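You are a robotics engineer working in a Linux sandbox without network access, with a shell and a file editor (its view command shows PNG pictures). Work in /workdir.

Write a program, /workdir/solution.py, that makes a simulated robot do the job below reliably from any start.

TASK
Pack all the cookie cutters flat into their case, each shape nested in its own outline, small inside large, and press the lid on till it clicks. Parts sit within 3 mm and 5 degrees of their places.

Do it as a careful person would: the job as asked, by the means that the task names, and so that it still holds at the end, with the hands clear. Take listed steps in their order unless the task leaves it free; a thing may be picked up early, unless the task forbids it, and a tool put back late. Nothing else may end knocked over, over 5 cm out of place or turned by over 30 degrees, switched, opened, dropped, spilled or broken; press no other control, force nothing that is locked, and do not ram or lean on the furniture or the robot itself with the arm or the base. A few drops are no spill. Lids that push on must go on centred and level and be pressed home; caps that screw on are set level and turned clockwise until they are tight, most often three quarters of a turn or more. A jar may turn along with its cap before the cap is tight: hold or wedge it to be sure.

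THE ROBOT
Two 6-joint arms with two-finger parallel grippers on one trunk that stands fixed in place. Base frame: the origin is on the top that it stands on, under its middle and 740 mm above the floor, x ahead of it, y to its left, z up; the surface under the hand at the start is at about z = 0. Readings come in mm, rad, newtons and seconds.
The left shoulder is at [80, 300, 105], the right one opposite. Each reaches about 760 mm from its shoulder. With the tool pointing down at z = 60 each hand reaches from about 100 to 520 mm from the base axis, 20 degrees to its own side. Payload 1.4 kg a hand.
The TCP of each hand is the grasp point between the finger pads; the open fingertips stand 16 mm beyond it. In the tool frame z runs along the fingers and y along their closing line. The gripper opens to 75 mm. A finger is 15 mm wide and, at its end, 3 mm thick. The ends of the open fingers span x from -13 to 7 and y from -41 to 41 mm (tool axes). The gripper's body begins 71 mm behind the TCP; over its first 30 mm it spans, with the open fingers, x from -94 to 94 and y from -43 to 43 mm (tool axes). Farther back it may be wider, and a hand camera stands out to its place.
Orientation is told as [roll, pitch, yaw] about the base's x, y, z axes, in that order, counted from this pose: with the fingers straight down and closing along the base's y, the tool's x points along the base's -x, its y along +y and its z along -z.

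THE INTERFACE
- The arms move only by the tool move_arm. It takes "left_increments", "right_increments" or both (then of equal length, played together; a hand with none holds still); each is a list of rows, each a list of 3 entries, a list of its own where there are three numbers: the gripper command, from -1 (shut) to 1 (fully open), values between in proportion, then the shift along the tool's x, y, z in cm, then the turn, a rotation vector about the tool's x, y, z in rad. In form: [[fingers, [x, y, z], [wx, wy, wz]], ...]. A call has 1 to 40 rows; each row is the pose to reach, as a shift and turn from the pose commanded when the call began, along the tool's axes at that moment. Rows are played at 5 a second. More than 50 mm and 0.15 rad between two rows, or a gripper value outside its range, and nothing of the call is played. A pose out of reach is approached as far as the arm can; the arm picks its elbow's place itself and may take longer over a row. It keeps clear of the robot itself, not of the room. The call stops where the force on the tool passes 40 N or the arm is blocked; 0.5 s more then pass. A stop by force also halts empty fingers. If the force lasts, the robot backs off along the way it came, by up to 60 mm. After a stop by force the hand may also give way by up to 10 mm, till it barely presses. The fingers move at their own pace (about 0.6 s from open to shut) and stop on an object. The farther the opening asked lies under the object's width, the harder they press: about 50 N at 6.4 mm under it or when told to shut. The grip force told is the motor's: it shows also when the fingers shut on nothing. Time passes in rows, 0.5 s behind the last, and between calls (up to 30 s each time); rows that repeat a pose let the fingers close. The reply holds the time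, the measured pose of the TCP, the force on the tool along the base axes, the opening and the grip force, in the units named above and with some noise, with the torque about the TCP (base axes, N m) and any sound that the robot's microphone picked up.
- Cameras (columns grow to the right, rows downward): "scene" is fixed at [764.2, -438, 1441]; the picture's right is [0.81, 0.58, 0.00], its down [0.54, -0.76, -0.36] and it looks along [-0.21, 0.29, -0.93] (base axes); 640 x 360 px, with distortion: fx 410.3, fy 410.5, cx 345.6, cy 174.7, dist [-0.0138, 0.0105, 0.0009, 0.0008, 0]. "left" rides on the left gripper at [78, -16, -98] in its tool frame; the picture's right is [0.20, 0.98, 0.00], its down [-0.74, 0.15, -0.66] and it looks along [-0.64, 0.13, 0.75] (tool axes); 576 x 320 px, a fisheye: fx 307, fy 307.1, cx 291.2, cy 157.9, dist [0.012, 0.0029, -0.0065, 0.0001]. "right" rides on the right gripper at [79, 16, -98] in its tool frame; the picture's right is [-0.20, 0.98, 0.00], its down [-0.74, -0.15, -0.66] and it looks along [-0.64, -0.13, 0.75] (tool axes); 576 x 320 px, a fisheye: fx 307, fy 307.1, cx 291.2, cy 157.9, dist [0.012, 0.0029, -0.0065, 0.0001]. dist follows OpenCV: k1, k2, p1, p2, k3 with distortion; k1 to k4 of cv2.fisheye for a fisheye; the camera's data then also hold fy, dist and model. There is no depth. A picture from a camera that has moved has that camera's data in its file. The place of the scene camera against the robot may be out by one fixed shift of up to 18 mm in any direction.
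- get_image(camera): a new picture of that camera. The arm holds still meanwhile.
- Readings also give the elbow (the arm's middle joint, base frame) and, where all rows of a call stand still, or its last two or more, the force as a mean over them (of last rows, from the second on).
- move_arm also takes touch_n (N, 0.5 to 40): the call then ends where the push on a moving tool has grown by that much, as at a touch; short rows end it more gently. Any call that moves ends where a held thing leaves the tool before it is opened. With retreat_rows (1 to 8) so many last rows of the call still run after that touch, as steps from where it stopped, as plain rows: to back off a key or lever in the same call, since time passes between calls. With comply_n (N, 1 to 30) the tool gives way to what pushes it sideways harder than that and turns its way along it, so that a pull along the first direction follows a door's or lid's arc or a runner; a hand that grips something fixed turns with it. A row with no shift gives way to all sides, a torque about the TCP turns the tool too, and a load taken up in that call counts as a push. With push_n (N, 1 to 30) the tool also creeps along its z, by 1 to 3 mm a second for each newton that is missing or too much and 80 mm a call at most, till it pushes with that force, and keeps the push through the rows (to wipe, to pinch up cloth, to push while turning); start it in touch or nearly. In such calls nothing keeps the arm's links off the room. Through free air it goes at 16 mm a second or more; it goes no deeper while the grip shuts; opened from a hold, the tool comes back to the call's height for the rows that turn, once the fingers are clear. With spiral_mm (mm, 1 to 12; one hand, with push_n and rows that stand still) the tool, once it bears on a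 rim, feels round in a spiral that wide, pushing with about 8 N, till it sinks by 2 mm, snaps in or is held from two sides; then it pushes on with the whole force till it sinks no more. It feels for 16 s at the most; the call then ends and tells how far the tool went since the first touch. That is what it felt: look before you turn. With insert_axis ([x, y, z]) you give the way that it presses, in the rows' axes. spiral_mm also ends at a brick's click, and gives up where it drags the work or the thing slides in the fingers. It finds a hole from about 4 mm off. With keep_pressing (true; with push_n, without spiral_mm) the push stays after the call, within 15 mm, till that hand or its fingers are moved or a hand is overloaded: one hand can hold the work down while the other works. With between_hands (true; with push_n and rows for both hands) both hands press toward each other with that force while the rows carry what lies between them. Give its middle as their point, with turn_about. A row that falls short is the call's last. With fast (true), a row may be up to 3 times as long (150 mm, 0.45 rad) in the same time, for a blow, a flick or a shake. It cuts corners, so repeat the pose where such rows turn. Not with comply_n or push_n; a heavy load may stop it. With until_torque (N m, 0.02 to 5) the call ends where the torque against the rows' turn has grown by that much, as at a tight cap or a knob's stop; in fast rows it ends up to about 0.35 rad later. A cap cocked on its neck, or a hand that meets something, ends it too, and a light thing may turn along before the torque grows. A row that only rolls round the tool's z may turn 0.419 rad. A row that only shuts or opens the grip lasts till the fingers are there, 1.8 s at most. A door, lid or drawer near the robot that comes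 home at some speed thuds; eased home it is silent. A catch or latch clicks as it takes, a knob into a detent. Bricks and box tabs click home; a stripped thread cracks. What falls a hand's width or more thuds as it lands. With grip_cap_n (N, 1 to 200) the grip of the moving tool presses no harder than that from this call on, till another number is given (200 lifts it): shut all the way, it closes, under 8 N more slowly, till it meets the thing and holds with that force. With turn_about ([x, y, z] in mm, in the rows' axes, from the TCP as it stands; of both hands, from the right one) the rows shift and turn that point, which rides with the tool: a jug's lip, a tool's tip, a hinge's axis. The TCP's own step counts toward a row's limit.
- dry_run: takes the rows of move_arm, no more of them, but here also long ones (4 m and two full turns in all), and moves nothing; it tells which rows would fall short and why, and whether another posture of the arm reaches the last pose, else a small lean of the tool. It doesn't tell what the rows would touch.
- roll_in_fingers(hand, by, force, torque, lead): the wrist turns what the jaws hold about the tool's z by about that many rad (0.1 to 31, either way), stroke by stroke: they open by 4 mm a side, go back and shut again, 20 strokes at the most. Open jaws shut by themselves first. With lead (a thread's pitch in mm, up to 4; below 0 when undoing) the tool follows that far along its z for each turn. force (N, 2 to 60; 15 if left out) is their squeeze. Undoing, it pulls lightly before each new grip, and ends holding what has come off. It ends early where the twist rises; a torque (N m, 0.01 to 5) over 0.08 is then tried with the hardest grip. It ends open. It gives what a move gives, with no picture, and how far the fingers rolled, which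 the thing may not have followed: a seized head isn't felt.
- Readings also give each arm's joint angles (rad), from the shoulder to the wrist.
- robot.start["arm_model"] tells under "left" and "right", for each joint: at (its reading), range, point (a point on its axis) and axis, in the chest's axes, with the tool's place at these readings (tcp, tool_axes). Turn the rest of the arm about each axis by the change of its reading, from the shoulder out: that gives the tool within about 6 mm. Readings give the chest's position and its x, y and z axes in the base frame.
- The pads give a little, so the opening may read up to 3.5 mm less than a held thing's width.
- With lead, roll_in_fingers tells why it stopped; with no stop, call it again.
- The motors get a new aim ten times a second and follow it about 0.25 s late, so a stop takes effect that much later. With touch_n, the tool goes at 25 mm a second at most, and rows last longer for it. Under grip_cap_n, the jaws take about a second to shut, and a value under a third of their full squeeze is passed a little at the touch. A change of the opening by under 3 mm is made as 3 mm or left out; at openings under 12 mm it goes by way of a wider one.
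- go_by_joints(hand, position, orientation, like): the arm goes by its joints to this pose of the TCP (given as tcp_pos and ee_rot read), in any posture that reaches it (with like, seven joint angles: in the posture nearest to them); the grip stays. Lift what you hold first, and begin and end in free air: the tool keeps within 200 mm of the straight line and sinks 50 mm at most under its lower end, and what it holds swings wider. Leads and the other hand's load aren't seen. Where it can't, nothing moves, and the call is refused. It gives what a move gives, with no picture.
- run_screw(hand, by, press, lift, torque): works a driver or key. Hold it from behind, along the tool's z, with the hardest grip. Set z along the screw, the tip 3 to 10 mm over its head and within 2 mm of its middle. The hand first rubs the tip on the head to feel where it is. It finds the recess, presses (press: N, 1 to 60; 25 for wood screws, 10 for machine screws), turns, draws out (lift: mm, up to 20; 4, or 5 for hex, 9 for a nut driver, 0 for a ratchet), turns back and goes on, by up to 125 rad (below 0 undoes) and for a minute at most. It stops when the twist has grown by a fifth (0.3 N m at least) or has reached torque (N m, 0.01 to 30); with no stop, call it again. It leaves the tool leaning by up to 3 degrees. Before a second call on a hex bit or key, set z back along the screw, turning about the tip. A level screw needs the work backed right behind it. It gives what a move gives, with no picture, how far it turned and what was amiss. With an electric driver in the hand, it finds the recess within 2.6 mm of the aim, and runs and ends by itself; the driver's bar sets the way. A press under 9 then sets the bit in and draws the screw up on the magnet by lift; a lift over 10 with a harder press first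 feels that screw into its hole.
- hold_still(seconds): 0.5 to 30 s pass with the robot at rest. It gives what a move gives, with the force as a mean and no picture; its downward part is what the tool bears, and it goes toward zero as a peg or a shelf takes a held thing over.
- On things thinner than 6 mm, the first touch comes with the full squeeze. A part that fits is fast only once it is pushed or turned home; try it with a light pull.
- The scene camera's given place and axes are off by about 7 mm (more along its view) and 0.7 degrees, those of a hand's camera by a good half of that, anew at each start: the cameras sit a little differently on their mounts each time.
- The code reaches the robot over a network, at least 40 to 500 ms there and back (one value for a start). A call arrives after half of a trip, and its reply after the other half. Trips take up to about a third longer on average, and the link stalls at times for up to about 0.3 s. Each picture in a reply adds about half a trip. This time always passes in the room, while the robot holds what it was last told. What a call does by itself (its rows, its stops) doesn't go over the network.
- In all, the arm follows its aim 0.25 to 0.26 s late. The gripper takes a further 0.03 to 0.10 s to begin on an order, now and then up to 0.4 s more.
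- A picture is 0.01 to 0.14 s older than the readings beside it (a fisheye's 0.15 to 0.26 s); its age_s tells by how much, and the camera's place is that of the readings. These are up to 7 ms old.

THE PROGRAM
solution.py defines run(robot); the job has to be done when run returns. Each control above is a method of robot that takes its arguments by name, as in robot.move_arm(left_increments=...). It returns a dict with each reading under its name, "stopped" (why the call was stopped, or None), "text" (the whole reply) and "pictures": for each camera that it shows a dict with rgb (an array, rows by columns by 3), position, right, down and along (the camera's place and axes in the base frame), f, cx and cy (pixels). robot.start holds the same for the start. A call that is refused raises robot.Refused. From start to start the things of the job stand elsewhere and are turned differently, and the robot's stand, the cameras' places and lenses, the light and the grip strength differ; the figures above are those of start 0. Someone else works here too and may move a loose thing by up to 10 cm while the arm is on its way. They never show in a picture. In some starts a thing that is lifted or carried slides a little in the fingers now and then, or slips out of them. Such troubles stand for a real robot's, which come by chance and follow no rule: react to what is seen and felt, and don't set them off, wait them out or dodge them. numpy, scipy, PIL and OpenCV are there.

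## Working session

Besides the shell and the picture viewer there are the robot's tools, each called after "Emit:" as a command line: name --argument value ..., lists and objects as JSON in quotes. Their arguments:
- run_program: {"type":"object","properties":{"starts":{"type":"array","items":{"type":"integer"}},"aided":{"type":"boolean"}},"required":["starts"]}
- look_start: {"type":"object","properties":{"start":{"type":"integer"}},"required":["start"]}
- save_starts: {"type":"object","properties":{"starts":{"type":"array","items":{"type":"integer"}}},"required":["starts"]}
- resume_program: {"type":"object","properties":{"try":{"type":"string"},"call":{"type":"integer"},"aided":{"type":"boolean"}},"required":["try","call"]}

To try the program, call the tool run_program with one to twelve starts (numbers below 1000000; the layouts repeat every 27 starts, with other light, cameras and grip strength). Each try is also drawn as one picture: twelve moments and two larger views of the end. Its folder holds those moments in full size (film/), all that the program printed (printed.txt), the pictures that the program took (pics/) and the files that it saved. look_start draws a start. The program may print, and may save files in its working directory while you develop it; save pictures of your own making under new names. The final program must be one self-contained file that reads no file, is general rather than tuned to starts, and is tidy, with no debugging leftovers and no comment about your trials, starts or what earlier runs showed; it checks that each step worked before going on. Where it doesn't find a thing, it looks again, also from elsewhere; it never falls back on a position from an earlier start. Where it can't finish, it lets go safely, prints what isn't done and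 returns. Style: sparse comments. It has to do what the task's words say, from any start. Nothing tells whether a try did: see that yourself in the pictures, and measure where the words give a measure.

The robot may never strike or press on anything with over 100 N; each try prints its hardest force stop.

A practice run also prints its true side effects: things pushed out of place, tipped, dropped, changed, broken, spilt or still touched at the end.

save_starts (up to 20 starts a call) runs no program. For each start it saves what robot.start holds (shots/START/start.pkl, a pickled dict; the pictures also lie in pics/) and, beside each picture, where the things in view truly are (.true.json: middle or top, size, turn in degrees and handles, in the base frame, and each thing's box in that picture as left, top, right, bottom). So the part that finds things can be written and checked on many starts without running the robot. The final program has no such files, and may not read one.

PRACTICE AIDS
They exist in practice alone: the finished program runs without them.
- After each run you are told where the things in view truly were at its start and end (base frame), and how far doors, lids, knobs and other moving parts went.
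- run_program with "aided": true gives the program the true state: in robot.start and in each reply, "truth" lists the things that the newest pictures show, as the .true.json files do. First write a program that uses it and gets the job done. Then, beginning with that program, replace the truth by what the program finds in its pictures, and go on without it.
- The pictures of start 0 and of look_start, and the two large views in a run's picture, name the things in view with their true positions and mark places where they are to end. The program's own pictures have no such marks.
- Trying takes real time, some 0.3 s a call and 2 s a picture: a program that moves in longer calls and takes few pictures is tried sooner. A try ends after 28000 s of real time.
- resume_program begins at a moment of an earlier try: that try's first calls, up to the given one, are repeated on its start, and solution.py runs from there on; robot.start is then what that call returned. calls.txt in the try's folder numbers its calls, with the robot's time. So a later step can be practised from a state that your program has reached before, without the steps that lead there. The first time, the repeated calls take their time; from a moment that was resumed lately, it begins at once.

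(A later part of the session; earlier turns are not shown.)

```bash
cd /workdir; python3 dev/tl.py 024_start55 295 318 square; echo; python3 dev/tl.py 024_start80 140 156 round; echo; python3 dev/tl.py 024_start76 380 399 square
```

```text
#297 right me(1.0,4.0,z44 y1 t0) sm(1.0,7.0,z0 y1 t0)
#300 right me(1.0,-1.0,z34 y0 t1) sm(1.0,7.0,z0 y1 t0)
 nest 2 0.59 0.58 48 [ 1.5 2.1 -0.1 0.7 -2.8 18.8]
line up 25.50 [ -0.8 -2.3 8.7 -0.3 5.5 -21.6] 7.06
nudge [ 0. 23.9 0. -3.8 -2.6 0. ] [ 0.3 24.3 -0.2 -5.1 -2.9 2.3] [ 0. 19.6 0. 16.6 18.6 0. ]
#303 right me(2.0,2.0,z25 y1 t1) sm(1.0,7.0,z0 y1 t0)
 nest 2 0.52 0.48 45 [ 1.4 2.5 -0.1 -3.6 -3.9 16.7]
line up 25.50 [ 0.4 0.5 0.3 -17.7 0.6 -5.9] 1.39
nudge [ 0. 34.8 0. -7.1 0. 0. ] [-3.9 19.2 -4.4 -7.6 -4.8 -1.2] [ 0. 19.3 0. 14.9 0. 0. ]
nudge [ 0. 22. 0. 0. 2.1 -22.6] [ -1.3 4.1 -2.7 0.9 -0.2 -23.5] [ 0. 24.3 0. 0. 10.9 22.5]
nudge [ 0. 20. 0. 4. 3.2 13.3] [-0.7 8.6 -8.3 10.3 0.2 7.6] [ 0. 29.3 0. 9.1 14.4 24.1]
#307 right me(2.0,3.0,z22 y1 t2) sm(1.0,8.0,z0 y2 t2)
 nest 2 0.46 0.28 45 [ 1.6 1.8 -0.2 -0.8 -3.1 46.3]
passed 22.00 [ 0.5 1.9 23. -35.1 11.5 9.4]
#308 right me(2.0,3.0,z22 y1 t2) sm(1.0,8.0,z0 y2 t2)
 nest 2 0.57 0.31 55 [ 1.5 4. -0.2 2.4 -1.1 46.4]
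line up 25.50 [ -0.2 -0.8 -2.4 -26.8 11.7 -20.5] 2.51
nudge [ 0. -11.5 0. -2.7 -2. -19.7] [ 1. -6. -0.4 -3.4 -2.3 -19.6] [ 0. 21.2 0. 14.2 18.2 21.6]
#310 right me(2.0,4.0,z24 y3 t1) sm(1.0,8.0,z0 y2 t0)
 nest 2 0.58 0.54 49 [ 1.3 4.7 -0.2 -0.3 -2.4 34. ]
line up 25.50 [ -0. -0.6 -1.4 -16.8 10.4 -0.4] 1.50
nudge [ 0. -7.2 0. 0. 0. 0. ] [ 1.7 -6.4 0.1 -0.3 0.9 -0.1] [ 0. 25.3 0. 0. 0. 0. ]
#312 right me(2.0,4.0,z25 y3 t1) sm(1.0,8.0,z0 y2 t0)
 nest 2 0.51 0.45 45 [ 1.3 5.2 -0.1 1.1 -3.1 33.4]
line up 25.50 [ 0.1 -0.1 -0.1 -9.3 9.2 -0.7] 0.45
nudge [ 0. 32.5 0. -9. 0. 0. ] [-3.6 24.6 -9.4 -2.9 -5.8 -1.9] [ 0. 34.3 0. 13.3 0. 0. ]
nudge [ 0. 19.4 0. 0. 3.1 -11.8] [ 1.4 18.9 -10.4 -4.4 -4.1 -11.7] [ 0. 39.3 0. 0. 18.8 21.7]
nudge [ 0. 11.6 0. 14.5 7.1 0. ] [ 0.4 7.1 -6.6 7.2 -1. -0.6] [ 0. 39.6 0. 3.1 23.8 0. ]
#316 right me(3.0,10.0,z20 y3 t1) sm(2.0,11.0,z8 y2 t31)
 nest 2 0.13 0.05 11 [ 3.8 3.8 -0. -1.6 0.5 99.3]
TROUBLE the small square cutter does not show in its pocket
#318 right me(3.0,10.0,z20 y3 t1) sm(2.0,11.0,z8 y2 t31)

#140 right ti(-0.3,-0.3,z0 y0 t0)
#143 right sm(-0.3,-1.7,z33 y0 t0) ti(-0.3,-0.3,z0 y0 t0)
 nest 3 0.86 0.69 43 [ -0.4 0.5 -0.3 -3.6 0.4 -35.6]
line up 25.50 [ -0.3 -1.4 7.2 -14.3 -6.4 0. ] 5.21
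nudge [ 0. 23. 0. -11. 0. 0.] [ -1.9 21.5 0.3 -17.7 0.7 -1.3] [ 0. 27.9 0. 14.2 0. 0. ]
nudge [0. 0. 0. 5.8 0. 5.6] [-0.3 0.3 -0.1 6.5 1.3 3.2] [ 0. 0. 0. 16.6 0. 19.9]
nudge [0. 0. 0. 0. 0. 3.8] [ 0.5 0.3 -0.1 -0.3 -0.1 3.8] [ 0. 0. 0. 0. 0. 22.3]
#147 right sm(-0.3,-0.3,z26 y0 t1) ti(-0.3,-0.3,z0 y0 t0)
 nest 3 0.54 0.57 29 [ -0.4 0.5 -0.2 -3.5 0.3 -30.2]
line up 25.50 [ -0.4 0.6 0.3 -21.7 -3.7 0. ] 1.49
nudge [ 0. 0. 0. 0. 5.3 19.6] [-0.1 0.3 0.5 -0. 2.2 20.4] [ 0. 0. 0. 0. 7.3 22.3]
nudge [ 0. 0. 0. 0. 0. -14.1] [ 0. 0.1 -0.6 -0.5 -0.3 -12. ] [ 0. 0. 0. 0. 0. 14.]
nudge [ 0. 0. 0. 0. 4.5 17.9] [-0.1 0. -0. 0.1 2.9 16.3] [ 0. 0. 0. 0. 11.9 21.5]
#151 right sm(-0.3,-0.3,z27 y0 t1) ti(-0.3,-0.3,z0 y0 t0)
 nest 3 0.60 0.61 32 [ -0.4 0.4 -0.2 -0.7 1.4 -61. ]
line up 25.50 [ -0.3 -0. 0.4 -22. -10.2 0. ] 0.93
nudge [ 0. 27.1 0. -6.7 0. -8.1] [ 0.5 17.9 -0.3 -2.4 1.8 -9.1] [ 0. 29. 0. 8.2 0. 16.1]
nudge [ 0. 9.7 0. -5.5 0. 11.4] [-0.2 0.3 -0.2 -0.2 1.9 11.9] [ 0. 34. 0. 13.2 0. 23.1]
nudge [ 0. 9.7 0. -6.1 0. 10.5] [ -1.7 9.7 -10.4 -9.4 2.4 6.8] [ 0. 39. 0. 18.2 0. 22.6]
#155 right sm(1.2,4.0,z21 y0 t0) ti(0.5,3.3,z5 y0 t16)
 nest 3 0.20 0.05 11 [ -2.2 0.7 0. 0.2 1.1 -31.4]
TROUBLE the tiny round cutter does not show in its pocket

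#380 left me(-1.2,4.0,z20 y-1 t1) sm(-0.5,3.3,z6 y0 t24)
 nest 2 0.55 0.35 17 [ 0.4 -3.1 -0. 0.6 -0.3 9. ]
line up 25.50 [ 1.6 -5.8 -5.3 10.6 14.9 -1.1] 11.49
nudge [ 0. 28.7 0. 8.1 0. -4.6] [ 1.8 44.3 2.3 16.5 1.7 -5. ] [ 0. 25. 0. 25.4 0. 14.4]
nudge [ 0. -7.6 0. -12.9 0. 6.5] [ -0.2 -4.9 0.5 -14.3 0.6 7.1] [ 0. 21.1 0. 10. 0. 21.4]
#384 left me(0.3,-1.7,z25 y-1 t1) sm(-1.2,4.0,z0 y0 t0)
 nest 2 0.00 0.74 0 [ 0.4 -1.1 -0. -0. 0. -11.8]
line up 25.50 [-0.2 0.9 -0.4 16. 14.2 0.1] 1.79
nudge [ 0. 0. 0. -3.7 0. -3.2] [ 0. -0. 0.7 -1.5 0.1 -0.4] [ 0. 0. 0. 8.2 0. 14. ]
nudge [ 0. 0. 0. -2.8 0. 0. ] [ 1. -0.1 -0.2 -1.8 0. 0.1] [ 0. 0. 0. 11.1 0. 0. ]
#387 left me(0.3,-1.7,z25 y-1 t1) sm(-1.2,4.0,z0 y0 t0)
 nest 2 0.00 0.71 0 [ 0.4 -1.1 0. -0. -0. -11.8]
line up 25.50 [ 0. 0.3 -0.3 13.4 13.7 -0.3] 0.87
nudge [ 0. 34.6 0. -10. 0. 0. ] [ -1. 29.4 -5.1 -21. 6.4 -0.1] [ 0. 19. 0. 12.4 0. 0. ]
nudge [ 0. 11.9 0. 14.9 -5.6 0. ] [-3.6 5.2 -4.6 -0.4 -1.6 -1.4] [ 0. 22.9 0. 19.4 19.9 0. ]
nudge [ 0. 11.7 0. 19.4 -6.8 0. ] [ 0.8 1.9 -1.5 2. -1.7 1.6] [ 0. 27.9 0. 24.4 24.9 0. ]
#391 left me(-1.2,5.4,z22 y-1 t0) sm(-2.6,6.8,z4 y0 t16)
 nest 2 0.36 0.32 17 [-0.2 -0.5 0. -0.2 -0.2 -5.2]
passed 22.00 [ 1.4 -6.4 21.5 18.3 16.7 -3.9]
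#392 left me(-1.2,5.4,z22 y-1 t0) sm(-2.6,6.8,z5 y0 t16)
 nest 2 0.38 0.34 18 [-0.3 -0.4 -0. 1.2 -0.3 -6.1]
line up 25.50 [ 1.4 -6.5 -3.9 7. 14.2 -2.7] 12.43
nudge [ 0. 28.7 0. 8.5 0. 0. ] [ 2.6 41.2 4.9 20.9 3.6 0.6] [ 0. 32.9 0. 29.4 0. 0. ]
nudge [ 0. -5.8 0. -20. -4.1 0. ] [ -0.6 -10. 1.4 -25.1 -12.7 0.2] [ 0. 23.1 0. 6.4 29.9 0. ]
nudge [0. 0. 0. 4.2 8.5 0. ] [ 3. 0.1 -0.9 7.6 12.8 1.4] [ 0. 0. 0. 23.4 17.5 0. ]
nudge [ 0. 4.5 0. -3.3 -3.9 0. ] [ -2.4 7.3 0.2 0.5 -10.7 -1.8] [ 0. 26.9 0. 0.4 23.9 0. ]
#398 left me(-0.5,-3.8,z24 y0 t1) sm(-1.9,7.5,z0 y0 t0)
 nest 2 0.00 0.11 0 [ 0.4 -1.1 0. 0. -0. -11.8]
TROUBLE the small square cutter does not show in its pocket
```

```bash
cd /workdir; python3 dev/tl.py 024_start55 0 300 square '^(follow|case|steady|survey|tips|held|nudge|again|at gr|spot|  inner)' | grep -v '^#[0-9]* [a-z]*$' | awk '/^#/{k=$3 $4; if(k==p) next; p=k} {print}' | cut -c1-120 | tail -42; echo; python3 dev/tl.py 024_start76 0 381 square '^(follow|case|steady|survey|tips|held|again|at gr|spot|  inner)' | tail -22
```

```text
CHECK small star cutter 0.88 0.86 [-0.9 1.9] [-1.3 2.3 -2.1 -6.3 -9.6]
 inner [2.1]
pick medium square cutter [283.9 -29.4 0.7] cost 0.88 q [ 895.9 510.7 1576.7 1106. 49.2 -149.9]
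take medium square cutter 44.00 43.40
#246 right me(-1.0,-1.0,z33 y0 t1) sm(1.0,1.0,z0 y-1 t0)
 nest 2 0.92 0.90 82 [ 0.5 0.4 -0.3 6.6 -3.5 -7.3]
line up 25.50 [ -1.5 -1.2 8.9 15. -15.4 14.2] 6.62
#250 right me(1.0,0.0,z25 y0 t1) sm(1.0,1.0,z0 y-1 t0)
 nest 2 0.67 0.65 68 [ 0.4 0.2 -0. 0.9 -2.5 -13.1]
line up 25.50 [ 0. -0.1 0.4 -24.3 2.3 -1. ] 0.81
#252 right me(1.0,0.0,z17 y0 t3) sm(1.0,1.0,z0 y-1 t0)
 nest 2 0.79 0.78 71 [ 0.3 0.4 0.2 0.9 2.6 -5.5]
passed 22.00 [ 0. -0.6 17.6 -54. 14.1 -2.5]
line up 8.50 [ 0.4 -0. 8.9 -41.9 16. -2.7] 5.80
#259 right me(1.0,0.0,z8 y0 t5) sm(1.0,1.0,z0 y0 t0)
line up 8.50 [ 0.5 -0.7 0.1 -73.7 25.2 -1.5] 2.88
#262 right me(1.0,1.0,z8 y0 t5) sm(1.0,1.0,z0 y0 t0)
line up 8.50 [ -0.1 0.4 0.3 -73.9 28. 1. ] 2.58
#264 right me(1.0,1.0,z2 y1 t5) sm(1.0,1.0,z0 y0 t0)
passed 5.00 [ -0.4 -0.4 2.7 -94.4 35.9 10.6]
line up 8.50 [ 0.1 -0.6 -6. -100. 13.7 7.6] 5.02
#270 right me(0.0,1.0,z8 y0 t4) sm(1.0,1.0,z0 y0 t0)
line up 8.50 [ -0.1 -0.1 -0.3 -89.2 12.7 -2.4] 2.83
#274 right me(1.0,1.0,z9 y1 t4) sm(1.0,1.0,z0 y0 t0)
line up 8.50 [ 0. 0.1 1. -69.2 10.6 17.7] 2.42
line up 8.50 [ -0. 0.3 1.1 -65.7 11.3 15.5] 2.37
#278 right me(1.0,2.0,z2 y1 t5) sm(1.0,1.0,z0 y1 t0)
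passed 5.00 [ 0.3 1. 2.7 -82.7 18. 16. ]
#281 right me(1.0,3.0,z0 y1 t0) sm(1.0,1.0,z0 y1 t0)
CHECK medium square cutter 0.99 0.98 [0.5 2.4] [ 0.4 2.4 0.9 1.1 -2.5]
 inner [0.8 2.4]
CHECK medium square cutter 0.72 0.78 [1.3 2.4] [ 1.5 2.4 0.5 0. -20.6]
 inner [1.2 2.7]
CHECK medium square cutter 0.82 0.73 [0.9 2.8] [ -2.4 3.6 -5.4 -16. 112.7]
 inner [1.4 3. ]
TROUBLE the medium square cutter is not on its seat
pick medium square cutter [ 291.1 -336.9 8. ] cost 1.03 q [-327. -30.9 2235.2 997.3 50.2 1175. ]
take medium square cutter 44.00 43.40
#297 right me(1.0,4.0,z44 y1 t0) sm(1.0,7.0,z0 y1 t0)
#300 right me(1.0,-1.0,z34 y0 t1) sm(1.0,7.0,z0 y1 t0)
 nest 2 0.59 0.58 48 [ 1.5 2.1 -0.1 0.7 -2.8 18.8]
line up 25.50 [ -0.8 -2.3 8.7 -0.3 5.5 -21.6] 7.06

nudge [ 0. 7.7 0. 2.2 -4.4 0. ] [ 1.9 13.5 0.8 4.9 -6. 0.5] [ 0. 16.2 0. 17.5 12.2 0. ]
nudge [ 0. -6.6 0. -3.8 0. -6.7] [ 0.2 -1.1 0.1 -1.3 0.2 -7.4] [ 0. 18.1 0. 16.1 0. 15.2]
nudge [ 0. -5.7 0. -2.7 0. 0. ] [-1. -7.2 -1.7 -5.2 0.2 -0.7] [ 0. 22.3 0. 19.4 0. 0. ]
#372 left me(-1.2,-0.3,z27 y0 t0) sm(0.3,1.2,z0 y0 t0)
 nest 2 0.71 0.70 35 [ 0.2 -1.1 -0.1 1.7 -1. -4.4]
line up 25.50 [ 1. -0.8 1.1 10.8 8.8 2.9] 2.43
nudge [0. 0. 0. 4.2 2.9 0. ] [-1.2 -0.1 -0.2 3.1 1.8 -0.8] [ 0. 0. 0. 13.9 15.8 0. ]
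nudge [0. 4.3 0. 0. 0. 0. ] [-0.6 0.3 1.9 -1.8 -0.2 0.5] [ 0. 11.8 0. 0. 0. 0. ]
#375 left me(-0.5,-1.0,z27 y-1 t1) sm(0.3,1.2,z0 y0 t0)
 nest 2 0.73 0.72 22 [ 0.2 -0.9 -0.1 0.7 -1.3 -1.4]
line up 25.50 [ 0.1 -0. 1. 12.6 14.2 1.2] 0.91
nudge [ 0. 38.4 0. -9.4 0. 0. ] [ 2.6 33.8 1.9 -29.3 8.8 1.9] [ 0. 14.8 0. 16. 0. 0. ]
nudge [ 0. 6.4 0. 16.3 -7.7 0. ] [-0.1 2.8 -2.9 3. -2. 0.2] [ 0. 18.3 0. 15.4 9.9 0. ]
nudge [ 0. 6.9 0. 16. -5.7 0. ] [-1.3 1.6 0.3 -1.6 -1.8 -0.4] [ 0. 21. 0. 20.4 14.9 0. ]
#379 left me(-1.2,4.0,z20 y-1 t1) sm(-0.5,3.3,z6 y0 t24)
 nest 2 0.55 0.36 17 [ 0.4 -3.2 -0. 0.6 -0.3 9.2]
passed 22.00 [ 1.5 -5.1 20.3 18.1 21.5 -1.3]
#380 left me(-1.2,4.0,z20 y-1 t1) sm(-0.5,3.3,z6 y0 t24)
 nest 2 0.55 0.35 17 [ 0.4 -3.1 -0. 0.6 -0.3 9. ]
line up 25.50 [ 1.6 -5.8 -5.3 10.6 14.9 -1.1] 11.49
nudge [ 0. 28.7 0. 8.1 0. -4.6] [ 1.8 44.3 2.3 16.5 1.7 -5. ] [ 0. 25. 0. 25.4 0. 14.4]
nudge [ 0. -7.6 0. -12.9 0. 6.5] [ -0.2 -4.9 0.5 -14.3 0.6 7.1] [ 0. 21.1 0. 10. 0. 21.4]
```

```bash
cd /workdir; grep -n "" runs/024_start69/log.txt | grep -v ':nudge\|:follow\|:case\|:held\|:steady\|:again\|:survey\|:at grasp\|:tips\|:  nest\|:line up\|:passed' | sed 's/  */ /g; s/^[0-9]*://' | awk '/^#/{n=$1; next} {print n, $0}' | tail -62 | cut -c1-140
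```

```text
#439 pick medium heart cutter [ 422.7 -411.1 0. ] cost 1.04 q [-330.2 629.8 1369.2 1057.9 -31.1 449.4]
#444 take medium heart cutter 44.76 43.70
#493 CHECK medium heart cutter 0.94 0.93 [-1.2 0.6] [-1.1 0.6 -1. 14.7 2.1]
#493  inner [0.8 1.4]
#497 spot 0 [201.6 -84.1] 0.00 square 0.89 171
#497 pick large square cutter [206.5 -78.5 0.4] cost 0.89 q [1009.4 209.3 1971.5 872.3 -40.7 -142.5]
#502 take large square cutter 51.00 50.30
#554 CHECK large square cutter 0.91 0.92 [ 0.5 -1.3] [ 0.6 -1.3 0.4 3.1 -18.2]
#554  inner [0.4 0.6 1.4]
#558 spot 0 [ 80.1 108.1] 0.00 round 0.95 139
#558 pick large round cutter [ 86.4 117.6 0.6] cost 0.97 q [1406.8 629.8 1343.6 1065.1 -45.5 1362.7]
#563 take large round cutter 60.40 59.30
#601 CHECK large round cutter 0.65 0.70 [0.2 0.6] [ 0.7 0.9 -1.7 -31.2 -13.2]
#601  inner [0.7 nan 0.1 0.7]
#606 spot 0 [ 93.5 -101.8] 0.00 heart 0.87 136
#606 pick large heart cutter [ 91.2 -90.2 0.4] cost 1.02 q [1230.6 -158.4 2347.2 860.5 -38.9 1331.9]
#611 take large heart cutter 51.76 51.10
#653 CHECK large heart cutter 0.90 0.90 [-1.1 -0.7] [-1.2 -0.5 -0.8 16.6 -4.3]
#653  inner [2.8 2.5 1.3]
#656 CHECK large heart cutter 0.85 0.87 [-1.1 -1. ] [-1.5 -1.4 -1.6 -3.4 -1.8]
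#656  inner [3. 2.6 1.5]
#659 CHECK large heart cutter 0.91 0.88 [-0.6 -1.1] [-0.4 -1.8 -1.8 -9.8 -9.2]
#659  inner [2.8 2.3 1.3]
#659 TROUBLE the small heart cutter is not on its seat
#660 pick large heart cutter [ 184.6 -299.7 8. ] cost 1.24 q [-332.2 -566.5 2567.4 1054.1 -41.5 1240.9]
#666 TROUBLE the large heart cutter is not where it was
#668 STOP : [-24.0, -290.0, 347.0] right hand out of reach, approached as far as the arm can: row 19 (row 19: the arm would meet the robot's
#668 TROUBLE the arm was stopped
#675 spot 0 [ 183.6 -301.2] 0.00 None 0 0
#675 spot 0 [ 183.6 -301.2] 13.00 heart 0.56 86
#675 dry right hand would fall short: row 6, 7, 8, 9, 10, 11, 12, 13, 14, 15, 16, 17, 18, 19 (row 6: the arm would meet the robot's body; sh
#680 spot 0 [ 183.6 -301.2] 0.00 None 0 0
#680 spot 0 [ 183.6 -301.2] 13.00 heart 0.56 82
#680 dry right hand would fall short: row 10, 11, 12, 13, 14, 15, 16, 17, 18, 19 (row 10: the arm would meet the robot's body; short by 1.0 
#685 spot 0 [ 183.6 -301.2] 0.00 None 0 0
#685 spot 0 [ 183.6 -301.2] 13.00 heart 0.54 84
#685 TROUBLE the large red cutter is not where it seemed to be
#686 pick medium heart cutter [ 185.6 -300.6 8. ] cost 1.25 q [ 343.2 -552.2 2561.3 1046. -41.5 -1223.6]
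#690 TROUBLE the medium heart cutter is not where it was
#691 dry right hand would fall short: row 25, 26 (row 25: the arm would meet the robot's body; short by 8.0 mm and 0.0 rad; no clear posture
#695 spot 1 [ 185.6 -300.6] 0.00 None 0 0
#695 spot 1 [ 185.6 -300.6] 13.00 None 0 0
#698 spot 1 [ 185.6 -300.6] 0.00 None 0 0
#698 spot 1 [ 185.6 -300.6] 13.00 None 0 0
#701 spot 1 [ 185.6 -300.6] 0.00 None 0 0
#701 spot 1 [ 185.6 -300.6] 13.00 None 0 0
#701 TROUBLE the medium yellow cutter is not where it seemed to be
#702 pick small heart cutter [ 185.9 -301.3 8. ] cost 2.16 q [ -44.9 1.4 2277.6 1080.8 -32.3 -40. ]
#707 take small heart cutter 37.76 51.10
#707 TROUBLE the fingers missed the small heart cutter
#715 pick small heart cutter [ 184.7 -301.1 6.6] cost 4.78 q [ -282.2 -532.4 2554. 1150.8 -446.2 -1867.7]
#720 TROUBLE the small heart cutter is not where it was
#722 dry right hand would fall short: row 27, 28 (row 27: the arm would meet the robot's body; short by 7.0 mm and 0.0 rad; no clear posture
#727 spot 2 [ 186.4 -300.1] 0.00 None 0 0
#727 spot 2 [ 186.4 -300.1] 13.00 heart 0.72 78
#727 pick small heart cutter [ 188. -301.8 3.8] cost 6.34 q [-339.5 -541.1 2573.7 1022.4 -41.5 1234.3]
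#732 TROUBLE the small heart cutter is not where it was
#734 dry right hand would fall short: row 21, 22 (row 21: the arm would meet the robot's body; short by 6.0 mm and 0.0 rad; no clear posture
#738 spot 2 [ 185.9 -301.1] 0.00 None 0 0
#738 spot 2 [ 185.9 -301.1] 13.00 heart 0.74 80
#738 pick small heart cutter [ 187.7 -300.8 3.6] cost 6.50 q [ 336.2 -537.7 2572.7 1020. -41.5 -1233.1]
#741 TROUBLE the small heart cutter is not where it was
```

```bash
cd /workdir && wc -l src/*.py
```

```text
   119 src/10_head.py
     3 src/15_log.py
   137 src/20_parts.py
   195 src/30_view.py
    60 src/40_kin.py
   285 src/50_arm.py
    99 src/60_table.py
   387 src/62_plan.py
   415 src/70_hand.py
   223 src/75_pack.py
   153 src/80_lid.py
    12 src/90_run.py
  2088 total
```

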